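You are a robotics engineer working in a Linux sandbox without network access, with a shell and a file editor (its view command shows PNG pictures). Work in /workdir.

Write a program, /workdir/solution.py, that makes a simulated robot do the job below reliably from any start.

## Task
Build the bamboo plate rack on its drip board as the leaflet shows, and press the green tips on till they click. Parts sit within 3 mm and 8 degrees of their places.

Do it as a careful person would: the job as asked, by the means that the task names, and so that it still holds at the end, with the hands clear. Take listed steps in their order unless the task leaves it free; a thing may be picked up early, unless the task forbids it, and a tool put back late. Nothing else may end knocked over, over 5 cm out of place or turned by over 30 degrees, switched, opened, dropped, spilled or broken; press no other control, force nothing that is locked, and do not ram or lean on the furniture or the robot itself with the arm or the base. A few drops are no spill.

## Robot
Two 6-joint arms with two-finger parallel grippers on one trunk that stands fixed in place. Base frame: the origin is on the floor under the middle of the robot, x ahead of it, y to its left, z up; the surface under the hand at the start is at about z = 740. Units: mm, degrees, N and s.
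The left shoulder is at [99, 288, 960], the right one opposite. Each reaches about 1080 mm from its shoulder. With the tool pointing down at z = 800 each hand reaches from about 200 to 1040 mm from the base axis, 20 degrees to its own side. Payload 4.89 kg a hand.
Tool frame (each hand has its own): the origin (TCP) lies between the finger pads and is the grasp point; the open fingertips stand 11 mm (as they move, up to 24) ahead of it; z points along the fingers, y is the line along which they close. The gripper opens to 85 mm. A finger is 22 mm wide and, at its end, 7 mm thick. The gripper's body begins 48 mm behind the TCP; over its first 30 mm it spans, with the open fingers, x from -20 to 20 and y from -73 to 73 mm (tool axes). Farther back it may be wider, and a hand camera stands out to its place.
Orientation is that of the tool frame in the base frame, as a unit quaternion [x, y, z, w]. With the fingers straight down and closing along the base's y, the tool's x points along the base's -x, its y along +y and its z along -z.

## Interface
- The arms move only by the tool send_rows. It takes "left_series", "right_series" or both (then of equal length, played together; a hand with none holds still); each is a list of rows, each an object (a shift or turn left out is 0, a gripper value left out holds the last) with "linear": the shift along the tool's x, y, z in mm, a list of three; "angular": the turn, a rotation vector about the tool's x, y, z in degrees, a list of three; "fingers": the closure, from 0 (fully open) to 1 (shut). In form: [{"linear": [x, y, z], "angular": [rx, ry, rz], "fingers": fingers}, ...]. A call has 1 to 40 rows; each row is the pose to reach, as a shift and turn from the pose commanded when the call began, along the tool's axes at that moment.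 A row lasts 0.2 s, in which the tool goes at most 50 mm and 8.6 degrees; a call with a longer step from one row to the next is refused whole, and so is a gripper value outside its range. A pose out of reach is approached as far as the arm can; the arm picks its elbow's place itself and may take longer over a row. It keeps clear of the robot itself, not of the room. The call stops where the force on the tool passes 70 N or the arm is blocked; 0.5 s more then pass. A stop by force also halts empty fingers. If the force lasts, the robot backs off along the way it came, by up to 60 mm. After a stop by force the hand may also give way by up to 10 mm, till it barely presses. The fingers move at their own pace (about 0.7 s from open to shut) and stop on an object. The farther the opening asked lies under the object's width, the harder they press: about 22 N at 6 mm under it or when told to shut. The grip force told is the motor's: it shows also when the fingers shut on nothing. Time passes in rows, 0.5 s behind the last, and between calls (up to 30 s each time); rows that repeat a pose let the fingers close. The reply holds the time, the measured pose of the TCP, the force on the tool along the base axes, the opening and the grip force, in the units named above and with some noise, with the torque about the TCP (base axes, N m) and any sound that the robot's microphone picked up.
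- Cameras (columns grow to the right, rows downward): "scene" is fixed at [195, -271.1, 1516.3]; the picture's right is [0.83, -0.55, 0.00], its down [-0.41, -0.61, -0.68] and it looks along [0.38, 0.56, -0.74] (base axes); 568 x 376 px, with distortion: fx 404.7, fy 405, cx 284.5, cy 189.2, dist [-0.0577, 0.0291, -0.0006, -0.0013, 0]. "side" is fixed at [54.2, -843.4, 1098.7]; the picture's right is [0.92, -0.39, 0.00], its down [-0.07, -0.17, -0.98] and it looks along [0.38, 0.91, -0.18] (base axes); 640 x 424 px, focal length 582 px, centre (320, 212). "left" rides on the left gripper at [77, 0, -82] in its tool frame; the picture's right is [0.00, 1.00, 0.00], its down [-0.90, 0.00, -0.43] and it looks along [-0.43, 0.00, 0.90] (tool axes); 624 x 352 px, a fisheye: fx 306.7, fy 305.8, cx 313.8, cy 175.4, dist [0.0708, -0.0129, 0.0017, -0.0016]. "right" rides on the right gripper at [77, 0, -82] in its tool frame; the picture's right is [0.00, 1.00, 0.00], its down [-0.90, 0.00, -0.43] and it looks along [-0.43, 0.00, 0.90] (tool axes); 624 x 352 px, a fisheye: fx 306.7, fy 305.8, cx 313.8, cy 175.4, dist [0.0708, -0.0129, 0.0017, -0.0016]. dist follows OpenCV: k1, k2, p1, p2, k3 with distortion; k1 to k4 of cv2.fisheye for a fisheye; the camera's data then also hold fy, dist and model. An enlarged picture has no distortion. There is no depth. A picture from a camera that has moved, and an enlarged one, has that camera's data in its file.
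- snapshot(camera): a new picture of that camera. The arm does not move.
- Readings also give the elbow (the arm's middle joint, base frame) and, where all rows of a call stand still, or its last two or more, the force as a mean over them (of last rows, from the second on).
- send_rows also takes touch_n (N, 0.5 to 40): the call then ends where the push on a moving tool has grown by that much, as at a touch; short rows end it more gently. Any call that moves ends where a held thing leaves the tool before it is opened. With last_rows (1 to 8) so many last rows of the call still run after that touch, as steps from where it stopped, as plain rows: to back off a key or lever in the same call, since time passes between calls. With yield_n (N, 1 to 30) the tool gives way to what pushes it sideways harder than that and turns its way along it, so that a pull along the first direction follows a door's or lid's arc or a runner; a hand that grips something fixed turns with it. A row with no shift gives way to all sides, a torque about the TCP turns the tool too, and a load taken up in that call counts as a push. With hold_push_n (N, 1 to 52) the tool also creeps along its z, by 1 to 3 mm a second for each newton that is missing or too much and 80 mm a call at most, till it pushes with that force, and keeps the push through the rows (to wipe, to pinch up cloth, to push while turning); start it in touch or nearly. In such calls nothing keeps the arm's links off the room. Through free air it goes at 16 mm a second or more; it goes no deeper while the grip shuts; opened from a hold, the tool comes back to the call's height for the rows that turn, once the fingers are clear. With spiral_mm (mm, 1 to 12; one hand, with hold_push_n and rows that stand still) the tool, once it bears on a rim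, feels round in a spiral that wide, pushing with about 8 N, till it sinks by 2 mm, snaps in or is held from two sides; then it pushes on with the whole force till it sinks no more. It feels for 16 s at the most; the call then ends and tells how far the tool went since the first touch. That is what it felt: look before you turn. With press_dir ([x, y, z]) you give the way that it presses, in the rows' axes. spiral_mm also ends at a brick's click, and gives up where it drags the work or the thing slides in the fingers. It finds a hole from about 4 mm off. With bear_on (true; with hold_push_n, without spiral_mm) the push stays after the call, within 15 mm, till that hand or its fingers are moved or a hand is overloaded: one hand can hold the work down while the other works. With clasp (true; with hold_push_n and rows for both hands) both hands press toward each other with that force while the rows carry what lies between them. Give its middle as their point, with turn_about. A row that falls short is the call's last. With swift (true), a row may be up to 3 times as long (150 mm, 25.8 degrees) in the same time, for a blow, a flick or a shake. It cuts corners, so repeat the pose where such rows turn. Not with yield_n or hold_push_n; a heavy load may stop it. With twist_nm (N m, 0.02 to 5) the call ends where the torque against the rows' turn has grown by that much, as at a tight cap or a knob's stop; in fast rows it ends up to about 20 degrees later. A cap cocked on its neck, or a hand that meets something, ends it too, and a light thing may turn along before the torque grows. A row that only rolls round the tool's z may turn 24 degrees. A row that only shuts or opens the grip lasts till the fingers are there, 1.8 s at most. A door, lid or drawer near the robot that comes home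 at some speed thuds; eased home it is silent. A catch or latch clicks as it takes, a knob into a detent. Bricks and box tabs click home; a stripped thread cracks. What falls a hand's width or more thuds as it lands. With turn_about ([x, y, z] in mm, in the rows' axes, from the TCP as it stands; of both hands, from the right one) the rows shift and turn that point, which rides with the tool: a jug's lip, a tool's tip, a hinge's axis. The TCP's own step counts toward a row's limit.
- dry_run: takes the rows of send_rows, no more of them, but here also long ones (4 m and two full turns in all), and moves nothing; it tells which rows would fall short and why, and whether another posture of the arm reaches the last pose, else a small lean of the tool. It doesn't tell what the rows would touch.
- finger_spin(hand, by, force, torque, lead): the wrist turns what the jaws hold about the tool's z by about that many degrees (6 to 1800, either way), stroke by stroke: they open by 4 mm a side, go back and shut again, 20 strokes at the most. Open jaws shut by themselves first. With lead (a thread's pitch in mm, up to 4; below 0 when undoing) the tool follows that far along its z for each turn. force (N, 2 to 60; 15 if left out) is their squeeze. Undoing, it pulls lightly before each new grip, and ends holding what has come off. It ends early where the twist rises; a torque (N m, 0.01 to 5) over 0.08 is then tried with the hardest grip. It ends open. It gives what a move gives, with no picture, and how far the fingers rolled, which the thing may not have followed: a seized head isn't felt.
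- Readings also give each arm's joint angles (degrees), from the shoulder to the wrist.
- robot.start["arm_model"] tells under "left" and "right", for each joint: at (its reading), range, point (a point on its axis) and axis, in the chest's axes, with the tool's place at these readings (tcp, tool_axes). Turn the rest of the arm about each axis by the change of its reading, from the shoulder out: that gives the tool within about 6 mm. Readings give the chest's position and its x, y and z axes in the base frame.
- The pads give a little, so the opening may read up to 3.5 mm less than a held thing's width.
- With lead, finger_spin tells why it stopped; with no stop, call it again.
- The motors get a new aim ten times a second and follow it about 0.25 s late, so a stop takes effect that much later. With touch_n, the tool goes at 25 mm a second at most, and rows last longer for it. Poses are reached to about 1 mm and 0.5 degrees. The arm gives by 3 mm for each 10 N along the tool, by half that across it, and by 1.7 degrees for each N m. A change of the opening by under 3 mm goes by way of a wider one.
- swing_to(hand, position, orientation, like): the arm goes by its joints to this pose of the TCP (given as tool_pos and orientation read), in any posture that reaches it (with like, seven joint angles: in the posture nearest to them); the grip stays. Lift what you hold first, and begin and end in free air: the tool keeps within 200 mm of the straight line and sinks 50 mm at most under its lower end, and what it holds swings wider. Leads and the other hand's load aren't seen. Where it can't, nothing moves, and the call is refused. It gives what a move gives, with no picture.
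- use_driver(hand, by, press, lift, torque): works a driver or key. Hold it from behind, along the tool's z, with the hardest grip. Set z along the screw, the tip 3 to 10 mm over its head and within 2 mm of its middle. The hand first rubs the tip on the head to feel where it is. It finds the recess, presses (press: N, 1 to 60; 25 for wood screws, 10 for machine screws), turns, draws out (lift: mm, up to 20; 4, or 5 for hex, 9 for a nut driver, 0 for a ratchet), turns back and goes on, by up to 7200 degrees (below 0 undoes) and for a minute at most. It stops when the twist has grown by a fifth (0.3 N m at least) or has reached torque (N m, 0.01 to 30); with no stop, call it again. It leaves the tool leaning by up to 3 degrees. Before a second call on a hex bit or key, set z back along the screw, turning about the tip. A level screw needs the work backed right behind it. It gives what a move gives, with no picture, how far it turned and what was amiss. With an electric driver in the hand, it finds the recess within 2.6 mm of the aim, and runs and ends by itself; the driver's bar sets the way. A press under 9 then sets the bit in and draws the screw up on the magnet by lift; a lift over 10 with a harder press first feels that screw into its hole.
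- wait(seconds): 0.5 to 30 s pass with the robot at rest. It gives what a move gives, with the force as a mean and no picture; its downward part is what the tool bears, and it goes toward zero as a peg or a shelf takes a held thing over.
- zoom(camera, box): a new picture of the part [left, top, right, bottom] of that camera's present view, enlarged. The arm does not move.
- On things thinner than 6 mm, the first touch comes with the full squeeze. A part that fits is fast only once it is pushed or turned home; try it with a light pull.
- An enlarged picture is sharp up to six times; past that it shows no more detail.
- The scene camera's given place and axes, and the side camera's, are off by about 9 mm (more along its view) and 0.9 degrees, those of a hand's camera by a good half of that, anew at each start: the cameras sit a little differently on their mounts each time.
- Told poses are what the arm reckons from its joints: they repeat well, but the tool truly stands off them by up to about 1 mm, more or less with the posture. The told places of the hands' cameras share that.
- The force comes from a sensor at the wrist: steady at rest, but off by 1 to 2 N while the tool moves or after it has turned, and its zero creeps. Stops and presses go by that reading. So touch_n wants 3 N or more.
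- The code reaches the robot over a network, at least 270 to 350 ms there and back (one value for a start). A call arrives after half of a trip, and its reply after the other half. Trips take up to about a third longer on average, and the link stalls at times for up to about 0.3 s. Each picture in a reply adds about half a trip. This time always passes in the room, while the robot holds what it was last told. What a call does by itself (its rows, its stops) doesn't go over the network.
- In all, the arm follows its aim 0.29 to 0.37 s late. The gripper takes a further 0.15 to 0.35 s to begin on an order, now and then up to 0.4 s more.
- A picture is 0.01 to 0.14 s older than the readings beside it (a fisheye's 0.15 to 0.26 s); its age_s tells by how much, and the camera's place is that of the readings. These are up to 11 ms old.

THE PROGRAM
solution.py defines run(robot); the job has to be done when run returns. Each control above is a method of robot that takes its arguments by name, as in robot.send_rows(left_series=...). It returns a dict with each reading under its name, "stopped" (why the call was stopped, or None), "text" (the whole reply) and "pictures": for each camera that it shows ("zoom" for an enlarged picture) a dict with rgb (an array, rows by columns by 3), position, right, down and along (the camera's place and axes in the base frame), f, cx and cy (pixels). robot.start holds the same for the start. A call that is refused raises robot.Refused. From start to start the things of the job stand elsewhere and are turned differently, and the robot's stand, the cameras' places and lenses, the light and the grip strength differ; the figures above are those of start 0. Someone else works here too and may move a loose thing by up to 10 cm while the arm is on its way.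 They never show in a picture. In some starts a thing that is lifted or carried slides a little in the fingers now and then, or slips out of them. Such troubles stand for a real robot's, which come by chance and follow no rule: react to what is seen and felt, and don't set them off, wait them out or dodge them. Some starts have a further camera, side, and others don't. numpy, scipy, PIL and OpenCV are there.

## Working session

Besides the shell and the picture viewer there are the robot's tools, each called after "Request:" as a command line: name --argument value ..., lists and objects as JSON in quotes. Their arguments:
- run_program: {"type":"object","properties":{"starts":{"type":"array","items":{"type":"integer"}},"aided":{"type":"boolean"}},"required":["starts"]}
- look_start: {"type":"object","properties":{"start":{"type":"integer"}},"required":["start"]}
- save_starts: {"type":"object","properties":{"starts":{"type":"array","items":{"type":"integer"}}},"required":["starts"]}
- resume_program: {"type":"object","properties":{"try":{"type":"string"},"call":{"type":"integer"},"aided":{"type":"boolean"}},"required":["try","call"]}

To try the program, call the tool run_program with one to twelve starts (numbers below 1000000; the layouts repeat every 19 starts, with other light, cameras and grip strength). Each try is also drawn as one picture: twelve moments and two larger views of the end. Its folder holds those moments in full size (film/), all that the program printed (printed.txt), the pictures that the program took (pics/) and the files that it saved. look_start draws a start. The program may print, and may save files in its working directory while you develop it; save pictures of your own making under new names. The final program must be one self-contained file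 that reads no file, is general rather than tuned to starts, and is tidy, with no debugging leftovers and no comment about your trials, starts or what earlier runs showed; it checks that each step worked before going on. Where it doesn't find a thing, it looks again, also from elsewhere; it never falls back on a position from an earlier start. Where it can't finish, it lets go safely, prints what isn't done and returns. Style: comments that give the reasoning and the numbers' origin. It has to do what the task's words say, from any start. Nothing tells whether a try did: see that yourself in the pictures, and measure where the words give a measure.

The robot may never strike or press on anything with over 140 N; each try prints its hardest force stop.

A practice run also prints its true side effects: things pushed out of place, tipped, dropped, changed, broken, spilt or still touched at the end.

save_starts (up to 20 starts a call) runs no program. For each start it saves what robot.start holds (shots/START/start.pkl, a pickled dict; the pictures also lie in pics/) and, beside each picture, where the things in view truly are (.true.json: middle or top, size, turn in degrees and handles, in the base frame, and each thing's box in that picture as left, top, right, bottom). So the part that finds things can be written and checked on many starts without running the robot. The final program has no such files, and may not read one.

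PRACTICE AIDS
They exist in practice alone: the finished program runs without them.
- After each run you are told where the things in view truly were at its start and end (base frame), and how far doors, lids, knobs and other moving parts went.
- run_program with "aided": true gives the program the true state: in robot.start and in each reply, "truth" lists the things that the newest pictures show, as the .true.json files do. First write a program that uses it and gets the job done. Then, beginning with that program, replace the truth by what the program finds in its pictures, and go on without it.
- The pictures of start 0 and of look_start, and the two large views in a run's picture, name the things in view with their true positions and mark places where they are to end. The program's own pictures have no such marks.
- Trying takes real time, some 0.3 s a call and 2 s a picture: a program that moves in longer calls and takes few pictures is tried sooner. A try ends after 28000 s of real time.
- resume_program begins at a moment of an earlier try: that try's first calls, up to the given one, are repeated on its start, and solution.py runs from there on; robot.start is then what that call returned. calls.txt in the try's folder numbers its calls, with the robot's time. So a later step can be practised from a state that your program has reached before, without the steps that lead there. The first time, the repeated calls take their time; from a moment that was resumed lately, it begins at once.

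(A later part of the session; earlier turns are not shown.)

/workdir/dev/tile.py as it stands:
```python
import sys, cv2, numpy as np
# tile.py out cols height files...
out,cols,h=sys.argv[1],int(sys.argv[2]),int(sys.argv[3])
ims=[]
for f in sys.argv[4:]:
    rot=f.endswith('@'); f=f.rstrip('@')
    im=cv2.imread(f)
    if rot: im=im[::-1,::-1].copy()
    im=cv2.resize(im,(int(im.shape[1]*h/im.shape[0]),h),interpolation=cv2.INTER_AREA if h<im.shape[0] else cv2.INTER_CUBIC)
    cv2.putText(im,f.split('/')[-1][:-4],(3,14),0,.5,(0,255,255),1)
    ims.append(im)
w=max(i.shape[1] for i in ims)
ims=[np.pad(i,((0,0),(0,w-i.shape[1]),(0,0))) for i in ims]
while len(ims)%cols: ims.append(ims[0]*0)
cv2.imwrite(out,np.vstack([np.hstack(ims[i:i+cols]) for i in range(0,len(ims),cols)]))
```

Request:
run_program --starts '[4000,4001,4002,4003,4004,4005,4006,4007,4008,4009,4010,4014]'

```text
start 4000: the program ran to its end; ended at 944 s after 406 calls; force stops 0; side effects: none; picture: runs/028_start4000/film.png
truly, at the start (base frame, mm): drip board middle [754.0, 209.0, 750.0], turned -90.0 degrees; cross bar middle [650.0, 385.0, 750.0], turned -90.0 degrees; long rail middle [495.0, 153.0, 751.0], turned -105.0 degrees; cross bar middle [786.0, 459.0, 750.0], turned 172.0 degrees; long rail middle [557.0, 271.0, 751.0], turned -89.0 degrees; short peg middle [669.0, 17.0, 790.0], turned -101.0 degrees; short peg middle [660.0, -26.0, 790.0], turned -101.0 degrees; short peg middle [712.0, 8.0, 790.0], turned -101.0 degrees; short peg middle [703.0, -35.0, 790.0], turned -101.0 degrees; short peg middle [755.0, 0.0, 790.0], turned -101.0 degrees; short peg middle [747.0, -43.0, 790.0], turned -101.0 degrees; tall peg middle [798.0, -9.0, 808.0], turned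 -101.0 degrees; tall peg middle [790.0, -52.0, 808.0], turned -101.0 degrees; tall peg middle [841.0, -17.0, 808.0], turned -101.0 degrees; tall peg middle [833.0, -60.0, 808.0], turned -101.0 degrees; spoon pot middle [462.0, 316.0, 783.0], turned -79.0 degrees
truly, at the end (base frame, mm): drip board middle [754.0, 209.0, 750.0], turned -90.0 degrees; cross bar middle [754.0, 321.0, 761.0], turned 0.0 degrees; long rail middle [712.0, 244.0, 762.0], turned -90.0 degrees; cross bar middle [754.0, 169.0, 761.0], turned -179.0 degrees; long rail middle [796.0, 245.0, 762.0], turned -90.0 degrees; short peg middle [796.0, 283.0, 799.0], turned -105.0 degrees; short peg middle [796.0, 245.0, 799.0], turned -105.0 degrees; short peg middle [796.0, 207.0, 799.0], turned -105.0 degrees; short peg middle [712.0, 282.0, 799.0], turned -105.0 degrees; short peg middle [712.0, 245.0, 799.0], turned -105.0 degrees; short peg middle [712.0, 206.0, 799.0], turned -74.0 degrees; tall peg middle [796.0, 321.0, 817.0], turned -104.0 degrees; tall peg middle [796.0, 169.0, 817.0], turned -104.0 degrees; tall peg middle [712.0, 321.0, 817.0], turned -112.0 degrees; tall peg middle [712.0, 169.0, 817.0], turned -104.0 degrees; spoon pot middle [755.0, 108.0, 793.0], turned -108.0 degrees
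Trying again: the cross bar is not where it was
The rack is built.

start 4001: the program ran to its end; ended at 998 s after 418 calls; force stops 0; side effects: none; picture: runs/028_start4001/film.png
truly, at the start (base frame, mm): drip board middle [707.0, 244.0, 750.0], turned -88.0 degrees; cross bar middle [699.0, 416.0, 750.0], turned -2.0 degrees; long rail middle [490.0, 356.0, 751.0], turned 9.0 degrees; cross bar middle [490.0, 437.0, 750.0], turned 165.0 degrees; long rail middle [414.0, 209.0, 751.0], turned 75.0 degrees; short peg middle [551.0, -11.0, 790.0], turned -80.0 degrees; short peg middle [559.0, -54.0, 790.0], turned -80.0 degrees; short peg middle [595.0, -3.0, 790.0], turned -80.0 degrees; short peg middle [602.0, -47.0, 790.0], turned -80.0 degrees; short peg middle [638.0, 4.0, 790.0], turned -80.0 degrees; short peg middle [646.0, -39.0, 790.0], turned -80.0 degrees; tall peg middle [681.0, 12.0, 808.0], turned -80.0 degrees; tall peg middle [689.0, -31.0, 808.0], turned -80.0 degrees; tall peg middle [725.0, 20.0, 808.0], turned -80.0 degrees; tall peg middle [732.0, -24.0, 808.0], turned -80.0 degrees; spoon pot middle [611.0, 483.0, 783.0], turned 65.0 degrees
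truly, at the end (base frame, mm): drip board middle [707.0, 244.0, 750.0], turned -88.0 degrees; cross bar middle [708.0, 204.0, 761.0], turned 2.0 degrees; long rail middle [663.0, 278.0, 762.0], turned 92.0 degrees; cross bar middle [702.0, 356.0, 761.0], turned -178.0 degrees; long rail middle [747.0, 282.0, 762.0], turned 92.0 degrees; short peg middle [745.0, 320.0, 799.0], turned -73.0 degrees; short peg middle [747.0, 282.0, 799.0], turned -73.0 degrees; short peg middle [748.0, 244.0, 799.0], turned -72.0 degrees; short peg middle [661.0, 316.0, 799.0], turned -73.0 degrees; short peg middle [663.0, 278.0, 799.0], turned -117.0 degrees; short peg middle [664.0, 240.0, 799.0], turned -43.0 degrees; tall peg middle [744.0, 358.0, 817.0], turned -72.0 degrees; tall peg middle [750.0, 205.0, 817.0], turned -73.0 degrees; tall peg middle [660.0, 354.0, 817.0], turned -73.0 degrees; tall peg middle [666.0, 202.0, 817.0], turned -72.0 degrees; spoon pot middle [711.0, 143.0, 793.0], turned 68.0 degrees
The rack is built.

start 4002: the program ran to its end; ended at 917 s after 404 calls; force stops 0; side effects: none; picture: runs/028_start4002/film.png
truly, at the start (base frame, mm): drip board middle [661.0, 366.0, 750.0], turned 88.0 degrees; cross bar middle [792.0, 259.0, 750.0], turned -84.0 degrees; long rail middle [529.0, 385.0, 751.0], turned -103.0 degrees; cross bar middle [644.0, 615.0, 750.0], turned 168.0 degrees; long rail middle [372.0, 468.0, 751.0], turned 100.0 degrees; short peg middle [577.0, 137.0, 790.0], turned -90.0 degrees; short peg middle [577.0, 93.0, 790.0], turned -90.0 degrees; short peg middle [621.0, 137.0, 790.0], turned -90.0 degrees; short peg middle [621.0, 93.0, 790.0], turned -90.0 degrees; short peg middle [665.0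, 137.0, 790.0], turned -90.0 degrees; short peg middle [665.0, 93.0, 790.0], turned -90.0 degrees; tall peg middle [709.0, 137.0, 808.0], turned -90.0 degrees; tall peg middle [709.0, 93.0, 808.0], turned -90.0 degrees; tall peg middle [753.0, 137.0, 808.0], turned -90.0 degrees; tall peg middle [753.0, 93.0, 808.0], turned -90.0 degrees; spoon pot middle [468.0, 602.0, 783.0], turned 106.0 degrees
truly, at the end (base frame, mm): drip board middle [661.0, 366.0, 750.0], turned 88.0 degrees; cross bar middle [656.0, 253.0, 761.0], turned -2.0 degrees; long rail middle [701.0, 328.0, 762.0], turned -92.0 degrees; cross bar middle [662.0, 405.0, 761.0], turned 178.0 degrees; long rail middle [617.0, 331.0, 762.0], turned 88.0 degrees; short peg middle [700.0, 289.0, 799.0], turned -92.0 degrees; short peg middle [701.0, 328.0, 799.0], turned -92.0 degrees; short peg middle [702.0, 366.0, 799.0], turned -92.0 degrees; short peg middle [616.0, 293.0, 799.0], turned 159.0 degrees; short peg middle [618.0, 331.0, 799.0], turned -107.0 degrees; short peg middle [619.0, 369.0, 799.0], turned -78.0 degrees; tall peg middle [698.0, 252.0, 817.0], turned -92.0 degrees; tall peg middle [704.0, 404.0, 817.0], turned -92.0 degrees; tall peg middle [614.0, 255.0, 817.0], turned -92.0 degrees; tall peg middle [620.0, 407.0, 817.0], turned -93.0 degrees; spoon pot middle [665.0, 467.0, 793.0], turned 120.0 degrees
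Trying again: stopped in row 9 (left hand): the held thing left the tool; the commanded pose is now the measured one
The rack is built.

start 4003: the program ran to its end; ended at 1186 s after 494 calls; force stops 0; side effects: none; picture: runs/028_start4003/film.png
truly, at the start (base frame, mm): drip board middle [770.0, 278.0, 750.0], turned -88.0 degrees; cross bar middle [561.0, 551.0, 750.0], turned 23.0 degrees; long rail middle [512.0, 360.0, 751.0], turned 75.0 degrees; cross bar middle [778.0, 488.0, 750.0], turned -46.0 degrees; long rail middle [605.0, 289.0, 751.0], turned -110.0 degrees; short peg middle [576.0, 88.0, 790.0], turned -90.0 degrees; short peg middle [576.0, 44.0, 790.0], turned -90.0 degrees; short peg middle [620.0, 88.0, 790.0], turned -90.0 degrees; short peg middle [620.0, 44.0, 790.0], turned -90.0 degrees; short peg middle [664.0, 87.0, 790.0], turned -90.0 degrees; short peg middle [664.0, 43.0, 790.0], turned -90.0 degrees; tall peg middle [708.0, 87.0, 808.0], turned -90.0 degrees; tall peg middle [708.0, 43.0, 808.0], turned -90.0 degrees; tall peg middle [752.0, 87.0, 808.0], turned -90.0 degrees; tall peg middle [752.0, 43.0, 808.0], turned -90.0 degrees; spoon pot middle [610.0, 469.0, 783.0], turned -2.0 degrees
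truly, at the end (base frame, mm): drip board middle [770.0, 278.0, 750.0], turned -88.0 degrees; cross bar middle [766.0, 390.0, 761.0], turned 2.0 degrees; long rail middle [726.0, 313.0, 762.0], turned 92.0 degrees; cross bar middle [771.0, 238.0, 761.0], turned 2.0 degrees; long rail middle [810.0, 316.0, 762.0], turned -88.0 degrees; short peg middle [809.0, 354.0, 799.0], turned -88.0 degrees; short peg middle [810.0, 316.0, 799.0], turned -88.0 degrees; short peg middle [811.0, 278.0, 799.0], turned -88.0 degrees; short peg middle [725.0, 351.0, 799.0], turned -69.0 degrees; short peg middle [726.0, 313.0, 799.0], turned -102.0 degrees; short peg middle [728.0, 275.0, 799.0], turned -74.0 degrees; tall peg middle [808.0, 392.0, 817.0], turned -88.0 degrees; tall peg middle [812.0, 239.0, 817.0], turned -88.0 degrees; tall peg middle [724.0, 388.0, 817.0], turned -63.0 degrees; tall peg middle [729.0, 237.0, 817.0], turned -87.0 degrees; spoon pot middle [773.0, 176.0, 793.0], turned -9.0 degrees
Trying again: the fingers missed the cross bar
Trying again: stopped in row 12 (left hand): the held thing left the tool; the commanded pose is now the measured one
Trying again: the short peg did not go home
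Trying again: stopped in row 10 (left hand): the held thing left the tool; the commanded pose is now the measured one
The rack is built.

start 4004: the program ran to its end; ended at 867 s after 384 calls; force stops 0; side effects: none; picture: runs/028_start4004/film.png
truly, at the start (base frame, mm): drip board middle [695.0, 274.0, 750.0], turned -91.0 degrees; cross bar middle [742.0, 451.0, 750.0], turned 9.0 degrees; long rail middle [436.0, 172.0, 751.0], turned -177.0 degrees; cross bar middle [746.0, 526.0, 750.0], turned -180.0 degrees; long rail middle [477.0, 377.0, 751.0], turned 16.0 degrees; short peg middle [590.0, 88.0, 790.0], turned -87.0 degrees; short peg middle [593.0, 44.0, 790.0], turned -87.0 degrees; short peg middle [634.0, 90.0, 790.0], turned -87.0 degrees; short peg middle [637.0, 46.0, 790.0], turned -87.0 degrees; short peg middle [678.0, 92.0, 790.0], turned -87.0 degrees; short peg middle [681.0, 48.0, 790.0], turned -87.0 degrees; tall peg middle [722.0, 95.0, 808.0], turned -87.0 degrees; tall peg middle [724.0, 51.0, 808.0], turned -87.0 degrees; tall peg middle [766.0, 97.0, 808.0], turned -87.0 degrees; tall peg middle [768.0, 53.0, 808.0], turned -87.0 degrees; spoon pot middle [529.0, 484.0, 783.0], turned 116.0 degrees
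truly, at the end (base frame, mm): drip board middle [695.0, 274.0, 750.0], turned -91.0 degrees; cross bar middle [694.0, 235.0, 761.0], turned -1.0 degrees; long rail middle [653.0, 311.0, 762.0], turned -91.0 degrees; cross bar middle [697.0, 387.0, 761.0], turned 179.0 degrees; long rail middle [737.0, 310.0, 762.0], turned 89.0 degrees; short peg middle [738.0, 348.0, 799.0], turned -91.0 degrees; short peg middle [737.0, 311.0, 799.0], turned -91.0 degrees; short peg middle [736.0, 272.0, 799.0], turned -91.0 degrees; short peg middle [654.0, 350.0, 799.0], turned -91.0 degrees; short peg middle [653.0, 311.0, 799.0], turned -107.0 degrees; short peg middle [652.0, 273.0, 799.0], turned -46.0 degrees; tall peg middle [739.0, 386.0, 817.0], turned -91.0 degrees; tall peg middle [736.0, 234.0, 817.0], turned -91.0 degrees; tall peg middle [655.0, 387.0, 817.0], turned -91.0 degrees; tall peg middle [652.0, 235.0, 817.0], turned -92.0 degrees; spoon pot middle [693.0, 174.0, 793.0], turned 101.0 degrees
The rack is built.

start 4005: the program ran to its end; ended at 1020 s after 452 calls; force stops 0; side effects: none; picture: runs/028_start4005/film.png
truly, at the start (base frame, mm): drip board middle [681.0, 238.0, 750.0], turned -96.0 degrees; cross bar middle [745.0, 521.0, 750.0], turned 171.0 degrees; long rail middle [466.0, 345.0, 751.0], turned 116.0 degrees; cross bar middle [468.0, 478.0, 750.0], turned 5.0 degrees; long rail middle [544.0, 248.0, 751.0], turned -90.0 degrees; short peg middle [595.0, 50.0, 790.0], turned -104.0 degrees; short peg middle [584.0, 7.0, 790.0], turned -104.0 degrees; short peg middle [638.0, 39.0, 790.0], turned -104.0 degrees; short peg middle [627.0, -4.0, 790.0], turned -104.0 degrees; short peg middle [680.0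, 28.0, 790.0], turned -104.0 degrees; short peg middle [670.0, -14.0, 790.0], turned -104.0 degrees; tall peg middle [723.0, 18.0, 808.0], turned -104.0 degrees; tall peg middle [712.0, -25.0, 808.0], turned -104.0 degrees; tall peg middle [766.0, 7.0, 808.0], turned -104.0 degrees; tall peg middle [755.0, -36.0, 808.0], turned -104.0 degrees; spoon pot middle [370.0, 198.0, 783.0], turned -121.0 degrees
truly, at the end (base frame, mm): drip board middle [681.0, 238.0, 750.0], turned -96.0 degrees; cross bar middle [677.0, 198.0, 761.0], turned 174.0 degrees; long rail middle [643.0, 277.0, 762.0], turned 84.0 degrees; cross bar middle [694.0, 349.0, 761.0], turned -6.0 degrees; long rail middle [727.0, 269.0, 762.0], turned -96.0 degrees; short peg middle [731.0, 307.0, 799.0], turned -111.0 degrees; short peg middle [727.0, 269.0, 799.0], turned -111.0 degrees; short peg middle [723.0, 232.0, 799.0], turned -111.0 degrees; short peg middle [647.0, 315.0, 799.0], turned -112.0 degrees; short peg middle [644.0, 277.0, 799.0], turned -111.0 degrees; short peg middle [639.0, 240.0, 799.0], turned -141.0 degrees; tall peg middle [735.0, 344.0, 817.0], turned -111.0 degrees; tall peg middle [719.0, 194.0, 817.0], turned -111.0 degrees; tall peg middle [652.0, 353.0, 817.0], turned -111.0 degrees; tall peg middle [635.0, 202.0, 817.0], turned -111.0 degrees; spoon pot middle [670.0, 137.0, 793.0], turned -143.0 degrees
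Trying again: stopped in row 11 (left hand): the held thing left the tool; the commanded pose is now the measured one
The rack is built.

start 4006: the program ran to its end; ended at 963 s after 426 calls; force stops 0; side effects: none; picture: runs/028_start4006/film.png
truly, at the start (base frame, mm): drip board middle [752.0, 210.0, 750.0], turned -88.0 degrees; cross bar middle [742.0, 388.0, 750.0], turned -2.0 degrees; long rail middle [477.0, 269.0, 751.0], turned 42.0 degrees; cross bar middle [752.0, 452.0, 750.0], turned -16.0 degrees; long rail middle [632.0, 228.0, 751.0], turned -90.0 degrees; short peg middle [662.0, 23.0, 790.0], turned -92.0 degrees; short peg middle [660.0, -21.0, 790.0], turned -92.0 degrees; short peg middle [706.0, 22.0, 790.0], turned -92.0 degrees; short peg middle [704.0, -22.0, 790.0], turned -92.0 degrees; short peg middle [750.0, 20.0, 790.0], turned -92.0 degrees; short peg middle [748.0, -24.0, 790.0], turned -92.0 degrees; tall peg middle [794.0, 19.0, 808.0], turned -92.0 degrees; tall peg middle [792.0, -25.0, 808.0], turned -92.0 degrees; tall peg middle [838.0, 17.0, 808.0], turned -92.0 degrees; tall peg middle [836.0, -27.0, 808.0], turned -92.0 degrees; spoon pot middle [596.0, 402.0, 783.0], turned -118.0 degrees
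truly, at the end (base frame, mm): drip board middle [752.0, 210.0, 750.0], turned -88.0 degrees; cross bar middle [753.0, 171.0, 761.0], turned 2.0 degrees; long rail middle [708.0, 245.0, 762.0], turned 92.0 degrees; cross bar middle [747.0, 323.0, 761.0], turned 2.0 degrees; long rail middle [792.0, 248.0, 762.0], turned -88.0 degrees; short peg middle [790.0, 286.0, 799.0], turned -88.0 degrees; short peg middle [792.0, 249.0, 799.0], turned -88.0 degrees; short peg middle [793.0, 210.0, 799.0], turned -87.0 degrees; short peg middle [706.0, 283.0, 799.0], turned -87.0 degrees; short peg middle [708.0, 245.0, 799.0], turned -102.0 degrees; short peg middle [709.0, 207.0, 799.0], turned -73.0 degrees; tall peg middle [788.0, 324.0, 817.0], turned -87.0 degrees; tall peg middle [795.0, 172.0, 817.0], turned -87.0 degrees; tall peg middle [705.0, 321.0, 817.0], turned -88.0 degrees; tall peg middle [711.0, 169.0, 817.0], turned -88.0 degrees; spoon pot middle [756.0, 109.0, 793.0], turned -116.0 degrees
Trying again: stopped in row 11 (left hand): the held thing left the tool; the commanded pose is now the measured one
The rack is built.

start 4007: the program ran to its end; ended at 912 s after 394 calls; force stops 0; side effects: none; picture: runs/028_start4007/film.png
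truly, at the start (base frame, mm): drip board middle [701.0, 211.0, 750.0], turned -93.0 degrees; cross bar middle [681.0, 481.0, 750.0], turned -151.0 degrees; long rail middle [492.0, 322.0, 751.0], turned -95.0 degrees; cross bar middle [521.0, 482.0, 750.0], turned 25.0 degrees; long rail middle [560.0, 204.0, 751.0], turned -103.0 degrees; short peg middle [558.0, 31.0, 790.0], turned -93.0 degrees; short peg middle [556.0, -13.0, 790.0], turned -93.0 degrees; short peg middle [602.0, 29.0, 790.0], turned -93.0 degrees; short peg middle [600.0, -15.0, 790.0], turned -93.0 degrees; short peg middle [646.0, 27.0, 790.0], turned -93.0 degrees; short peg middle [644.0, -17.0, 790.0], turned -93.0 degrees; tall peg middle [690.0, 25.0, 808.0], turned -93.0 degrees; tall peg middle [688.0, -19.0, 808.0], turned -93.0 degrees; tall peg middle [734.0, 23.0, 808.0], turned -93.0 degrees; tall peg middle [732.0, -21.0, 808.0], turned -93.0 degrees; spoon pot middle [377.0, 182.0, 783.0], turned -67.0 degrees
truly, at the end (base frame, mm): drip board middle [701.0, 211.0, 750.0], turned -93.0 degrees; cross bar middle [699.0, 172.0, 761.0], turned 178.0 degrees; long rail middle [660.0, 249.0, 762.0], turned -92.0 degrees; cross bar middle [706.0, 324.0, 761.0], turned -2.0 degrees; long rail middle [744.0, 246.0, 762.0], turned -93.0 degrees; short peg middle [746.0, 284.0, 799.0], turned -92.0 degrees; short peg middle [744.0, 246.0, 799.0], turned -93.0 degrees; short peg middle [742.0, 208.0, 799.0], turned -92.0 degrees; short peg middle [662.0, 287.0, 799.0], turned -93.0 degrees; short peg middle [660.0, 249.0, 799.0], turned -107.0 degrees; short peg middle [659.0, 211.0, 799.0], turned -65.0 degrees; tall peg middle [748.0, 322.0, 817.0], turned -93.0 degrees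; tall peg middle [741.0, 170.0, 817.0], turned -93.0 degrees; tall peg middle [663.0, 326.0, 817.0], turned -93.0 degrees; tall peg middle [657.0, 174.0, 817.0], turned -92.0 degrees; spoon pot middle [696.0, 111.0, 793.0], turned -70.0 degrees
The rack is built.

start 4008: the program ran to its end; ended at 1022 s after 437 calls; force stops 0; side effects: none; picture: runs/028_start4008/film.png
truly, at the start (base frame, mm): drip board middle [680.0, 212.0, 750.0], turned -87.0 degrees; cross bar middle [661.0, 411.0, 750.0], turned 23.0 degrees; long rail middle [386.0, 261.0, 751.0], turned 35.0 degrees; cross bar middle [786.0, 463.0, 750.0], turned 88.0 degrees; long rail middle [538.0, 253.0, 751.0], turned -74.0 degrees; short peg middle [609.0, 36.0, 790.0], turned -91.0 degrees; short peg middle [608.0, -8.0, 790.0], turned -91.0 degrees; short peg middle [653.0, 35.0, 790.0], turned -91.0 degrees; short peg middle [652.0, -9.0, 790.0], turned -91.0 degrees; short peg middle [697.0, 34.0, 790.0], turned -91.0 degrees; short peg middle [696.0, -10.0, 790.0], turned -91.0 degrees; tall peg middle [741.0, 34.0, 808.0], turned -91.0 degrees; tall peg middle [740.0, -10.0, 808.0], turned -91.0 degrees; tall peg middle [785.0, 33.0, 808.0], turned -91.0 degrees; tall peg middle [784.0, -11.0, 808.0], turned -91.0 degrees; spoon pot middle [496.0, 419.0, 783.0], turned -14.0 degrees
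truly, at the end (base frame, mm): drip board middle [680.0, 212.0, 750.0], turned -87.0 degrees; cross bar middle [675.0, 323.0, 761.0], turned -177.0 degrees; long rail middle [637.0, 245.0, 762.0], turned 93.0 degrees; cross bar middle [682.0, 172.0, 761.0], turned 3.0 degrees; long rail middle [720.0, 250.0, 762.0], turned -87.0 degrees; short peg middle [719.0, 288.0, 799.0], turned -87.0 degrees; short peg middle [720.0, 250.0, 799.0], turned -76.0 degrees; short peg middle [722.0, 212.0, 799.0], turned -87.0 degrees; short peg middle [635.0, 283.0, 799.0], turned -87.0 degrees; short peg middle [637.0, 245.0, 799.0], turned -100.0 degrees; short peg middle [638.0, 207.0, 799.0], turned -132.0 degrees; tall peg middle [717.0, 325.0, 817.0], turned -87.0 degrees; tall peg middle [724.0, 174.0, 817.0], turned -87.0 degrees; tall peg middle [633.0, 321.0, 817.0], turned -88.0 degrees; tall peg middle [640.0, 170.0, 817.0], turned -87.0 degrees; spoon pot middle [685.0, 110.0, 793.0], turned -10.0 degrees
Trying again: the short peg did not go home
Trying again: the short peg did not go home
The rack is built.

start 4009: the program ran to its end; ended at 2897 s after 904 calls; force stops 0; side effects: none; picture: runs/028_start4009/film.png
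truly, at the start (base frame, mm): drip board middle [689.0, 334.0, 750.0], turned -105.0 degrees; cross bar middle [644.0, 606.0, 750.0], turned -13.0 degrees; long rail middle [439.0, 288.0, 751.0], turned -170.0 degrees; cross bar middle [544.0, 523.0, 750.0], turned 0.0 degrees; long rail middle [440.0, 99.0, 751.0], turned -145.0 degrees; short peg middle [566.0, 147.0, 790.0], turned -92.0 degrees; short peg middle [564.0, 103.0, 790.0], turned -92.0 degrees; short peg middle [610.0, 146.0, 790.0], turned -92.0 degrees; short peg middle [608.0, 102.0, 790.0], turned -92.0 degrees; short peg middle [654.0, 144.0, 790.0], turned -92.0 degrees; short peg middle [652.0, 100.0, 790.0], turned -92.0 degrees; tall peg middle [698.0, 142.0, 808.0], turned -92.0 degrees; tall peg middle [696.0, 98.0, 808.0], turned -92.0 degrees; tall peg middle [742.0, 141.0, 808.0], turned -92.0 degrees; tall peg middle [740.0, 97.0, 808.0], turned -92.0 degrees; spoon pot middle [431.0, 478.0, 783.0], turned 94.0 degrees
truly, at the end (base frame, mm): drip board middle [689.0, 334.0, 750.0], turned -105.0 degrees; cross bar middle [679.0, 295.0, 761.0], turned -15.0 degrees; long rail middle [739.0, 358.0, 762.0], turned -105.0 degrees; cross bar middle [718.0, 442.0, 761.0], turned -15.0 degrees; long rail middle [658.0, 380.0, 762.0], turned -105.0 degrees; short peg middle [748.0, 395.0, 799.0], turned -89.0 degrees; short peg middle [739.0, 358.0, 799.0], turned -90.0 degrees; short peg middle [729.0, 321.0, 799.0], turned -113.0 degrees; short peg middle [668.0, 416.0, 799.0], turned -90.0 degrees; short peg middle [658.0, 380.0, 799.0], turned -118.0 degrees; short peg middle [648.0, 343.0, 799.0], turned -60.0 degrees; tall peg middle [758.0, 432.0, 817.0], turned -90.0 degrees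; tall peg middle [720.0, 284.0, 817.0], turned -116.0 degrees; tall peg middle [678.0, 454.0, 817.0], turned -90.0 degrees; tall peg middle [638.0, 306.0, 817.0], turned -90.0 degrees; spoon pot middle [431.0, 478.0, 783.0], turned 94.0 degrees
Trying again: stopped in row 17 (left hand): the held thing left the tool; the commanded pose is now the measured one
Trying again: the tip is out of the reach of the fingers
Trying again: the tip is out of the reach of the fingers
Trying again: the tip is out of the reach of the fingers
Trying again: the tip is out of the reach of the fingers
Trying again: the tip is out of the reach of the fingers
Trying again: the tip is out of the reach of the fingers
Trying again: the tip is out of the reach of the fingers
Trying again: the tip is out of the reach of the fingers
Trying again: the tip is out of the reach of the fingers
Trying again: the tip is out of the reach of the fingers
Trying again: the tip is out of the reach of the fingers
Trying again: the tip is out of the reach of the fingers
Trying again: the tip is out of the reach of the fingers
Trying again: the tip is out of the reach of the fingers
Trying again: the tip is out of the reach of the fingers
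Trying again: the tip is out of the reach of the fingers
Trying again: the tip is out of the reach of the fingers
Trying again: the tip is out of the reach of the fingers
Trying again: the tip is out of the reach of the fingers
Trying again: the tip is out of the reach of the fingers
Stopped: a tip could not be set in
Not set in: 1 x tip, 1 x spoon pot

start 4010: the program ran to its end; ended at 1162 s after 464 calls; force stops 0; side effects: none; picture: runs/028_start4010/film.png
truly, at the start (base frame, mm): drip board middle [743.0, 241.0, 750.0], turned -87.0 degrees; cross bar middle [759.0, 463.0, 750.0], turned 105.0 degrees; long rail middle [711.0, -67.0, 751.0], turned 172.0 degrees; cross bar middle [406.0, 407.0, 750.0], turned 171.0 degrees; long rail middle [602.0, 209.0, 751.0], turned -93.0 degrees; short peg middle [587.0, 38.0, 790.0], turned -92.0 degrees; short peg middle [586.0, -6.0, 790.0], turned -92.0 degrees; short peg middle [631.0, 36.0, 790.0], turned -92.0 degrees; short peg middle [630.0, -8.0, 790.0], turned -92.0 degrees; short peg middle [675.0, 35.0, 790.0], turned -92.0 degrees; short peg middle [674.0, -9.0, 790.0], turned -92.0 degrees; tall peg middle [719.0, 33.0, 808.0], turned -92.0 degrees; tall peg middle [718.0, -11.0, 808.0], turned -92.0 degrees; tall peg middle [763.0, 31.0, 808.0], turned -92.0 degrees; tall peg middle [762.0, -12.0, 808.0], turned -92.0 degrees; spoon pot middle [517.0, 341.0, 783.0], turned 177.0 degrees
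truly, at the end (base frame, mm): drip board middle [743.0, 241.0, 750.0], turned -87.0 degrees; cross bar middle [745.0, 201.0, 761.0], turned -177.0 degrees; long rail middle [700.0, 275.0, 762.0], turned 93.0 degrees; cross bar middle [738.0, 353.0, 761.0], turned -177.0 degrees; long rail middle [784.0, 279.0, 762.0], turned -87.0 degrees; short peg middle [782.0, 317.0, 799.0], turned -87.0 degrees; short peg middle [784.0, 279.0, 799.0], turned -87.0 degrees; short peg middle [786.0, 241.0, 799.0], turned -87.0 degrees; short peg middle [698.0, 313.0, 799.0], turned -87.0 degrees; short peg middle [700.0, 276.0, 799.0], turned -102.0 degrees; short peg middle [702.0, 237.0, 799.0], turned -72.0 degrees; tall peg middle [780.0, 355.0, 817.0], turned -87.0 degrees; tall peg middle [787.0, 203.0, 817.0], turned -87.0 degrees; tall peg middle [696.0, 351.0, 817.0], turned -88.0 degrees; tall peg middle [703.0, 199.0, 817.0], turned -87.0 degrees; spoon pot middle [748.0, 140.0, 793.0], turned 179.0 degrees
Trying again: stopped in row 9 (left hand): the held thing left the tool; the commanded pose is now the measured one
The rack is built.

start 4014: the program ran to its end; ended at 990 s after 431 calls; force stops 0; side effects: none; picture: runs/028_start4014/film.png
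truly, at the start (base frame, mm): drip board middle [687.0, 262.0, 750.0], turned -94.0 degrees; cross bar middle [485.0, 440.0, 750.0], turned -54.0 degrees; long rail middle [436.0, -32.0, 751.0], turned 81.0 degrees; cross bar middle [747.0, 483.0, 750.0], turned 143.0 degrees; long rail middle [544.0, 247.0, 751.0], turned -90.0 degrees; short peg middle [569.0, 82.0, 790.0], turned -90.0 degrees; short peg middle [569.0, 38.0, 790.0], turned -90.0 degrees; short peg middle [613.0, 82.0, 790.0], turned -90.0 degrees; short peg middle [613.0, 38.0, 790.0], turned -90.0 degrees; short peg middle [657.0, 82.0, 790.0], turned -90.0 degrees; short peg middle [657.0, 38.0, 790.0], turned -90.0 degrees; tall peg middle [701.0, 82.0, 808.0], turned -90.0 degrees; tall peg middle [701.0, 38.0, 808.0], turned -90.0 degrees; tall peg middle [745.0, 82.0, 808.0], turned -90.0 degrees; tall peg middle [745.0, 38.0, 808.0], turned -90.0 degrees; spoon pot middle [465.0, 258.0, 783.0], turned -37.0 degrees
truly, at the end (base frame, mm): drip board middle [687.0, 262.0, 750.0], turned -94.0 degrees; cross bar middle [694.0, 374.0, 761.0], turned 176.0 degrees; long rail middle [648.0, 301.0, 762.0], turned 86.0 degrees; cross bar middle [685.0, 223.0, 761.0], turned 176.0 degrees; long rail middle [731.0, 296.0, 762.0], turned -94.0 degrees; short peg middle [734.0, 334.0, 799.0], turned -84.0 degrees; short peg middle [731.0, 296.0, 799.0], turned -94.0 degrees; short peg middle [729.0, 258.0, 799.0], turned -94.0 degrees; short peg middle [650.0, 339.0, 799.0], turned -94.0 degrees; short peg middle [648.0, 301.0, 799.0], turned -107.0 degrees; short peg middle [645.0, 264.0, 799.0], turned -49.0 degrees; tall peg middle [736.0, 372.0, 817.0], turned 101.0 degrees; tall peg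 middle [726.0, 220.0, 817.0], turned -94.0 degrees; tall peg middle [652.0, 377.0, 817.0], turned -94.0 degrees; tall peg middle [643.0, 226.0, 817.0], turned -94.0 degrees; spoon pot middle [680.0, 161.0, 793.0], turned -11.0 degrees
Trying again: the long rail is not where it was
The rack is built.
```

```bash
cd /workdir && python3 dev/tile.py /tmp/ends.png 3 520 $(for r in runs/028*; do ls $r/film/11*; done) && ls -d runs/028* && ls runs/028_start4009/film
```

```text
runs/028_start4000
runs/028_start4001
runs/028_start4002
runs/028_start4003
runs/028_start4004
runs/028_start4005
runs/028_start4006
runs/028_start4007
runs/028_start4008
runs/028_start4009
runs/028_start4010
runs/028_start4014
00_0s.png
01_77s.png
02_129s.png
03_265s.png
04_411s.png
05_707s.png
06_872s.png
07_1247s.png
08_1538s.png
09_2164s.png
10_2578s.png
11_2897s.png
```

View /tmp/ends.png

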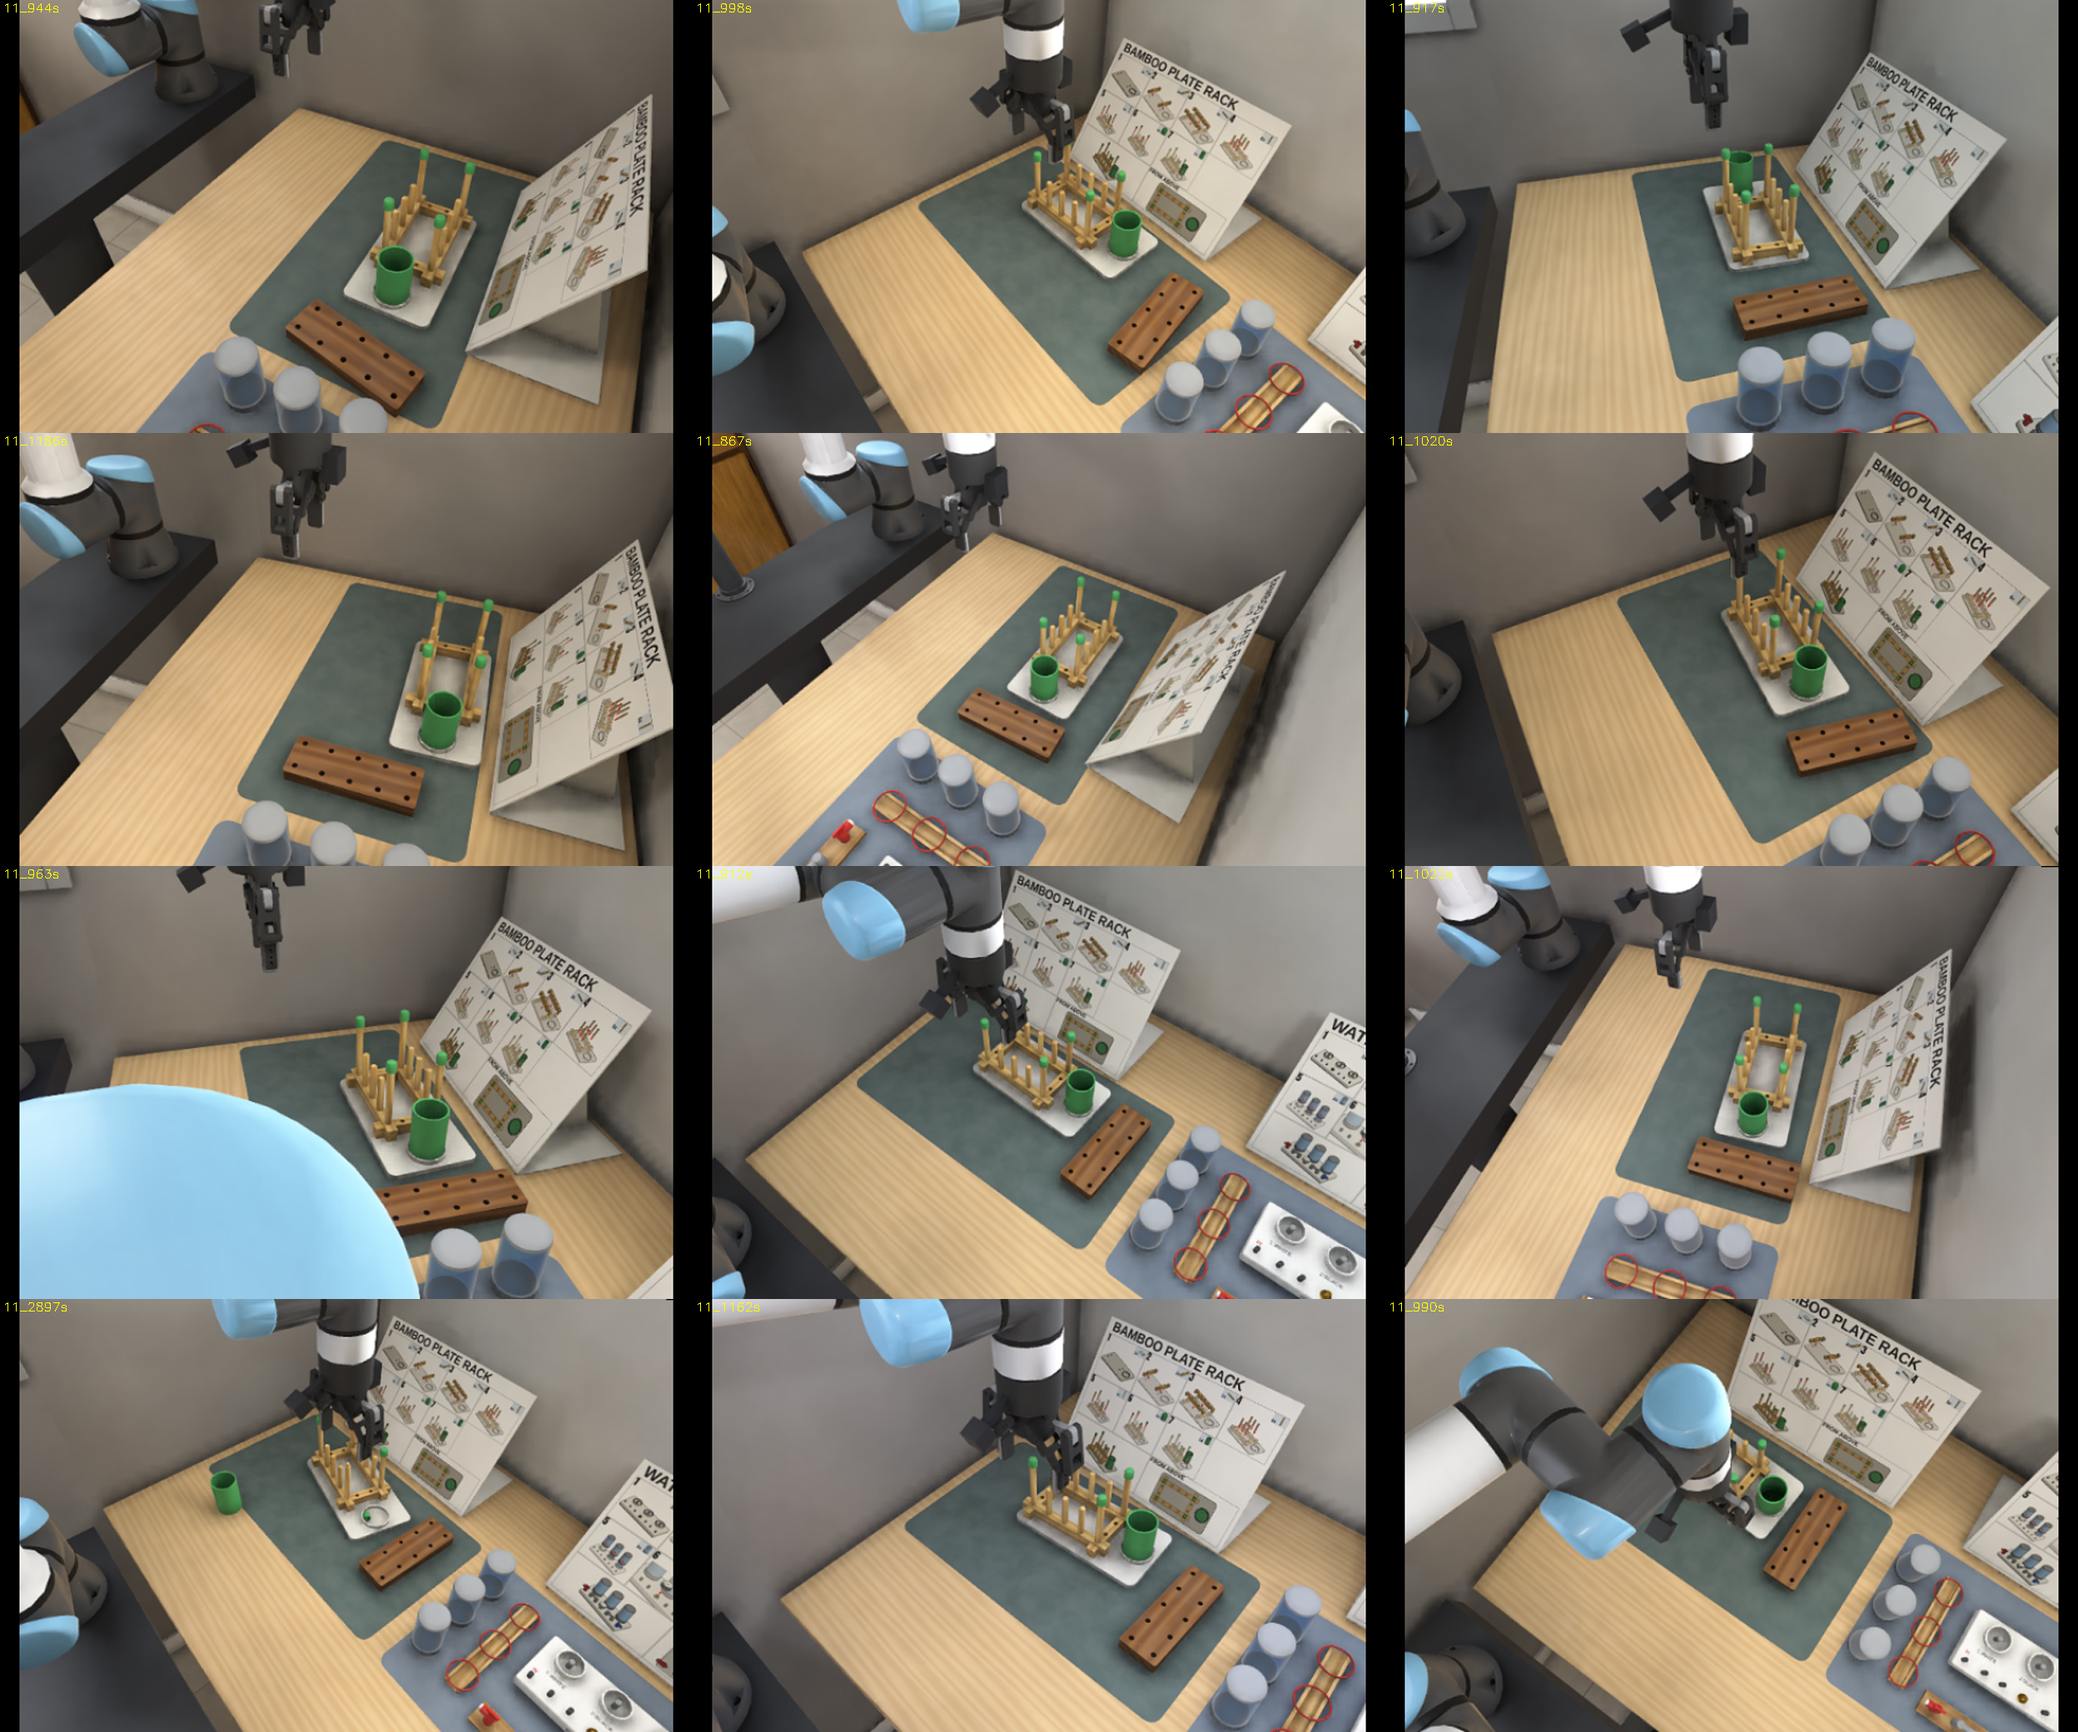

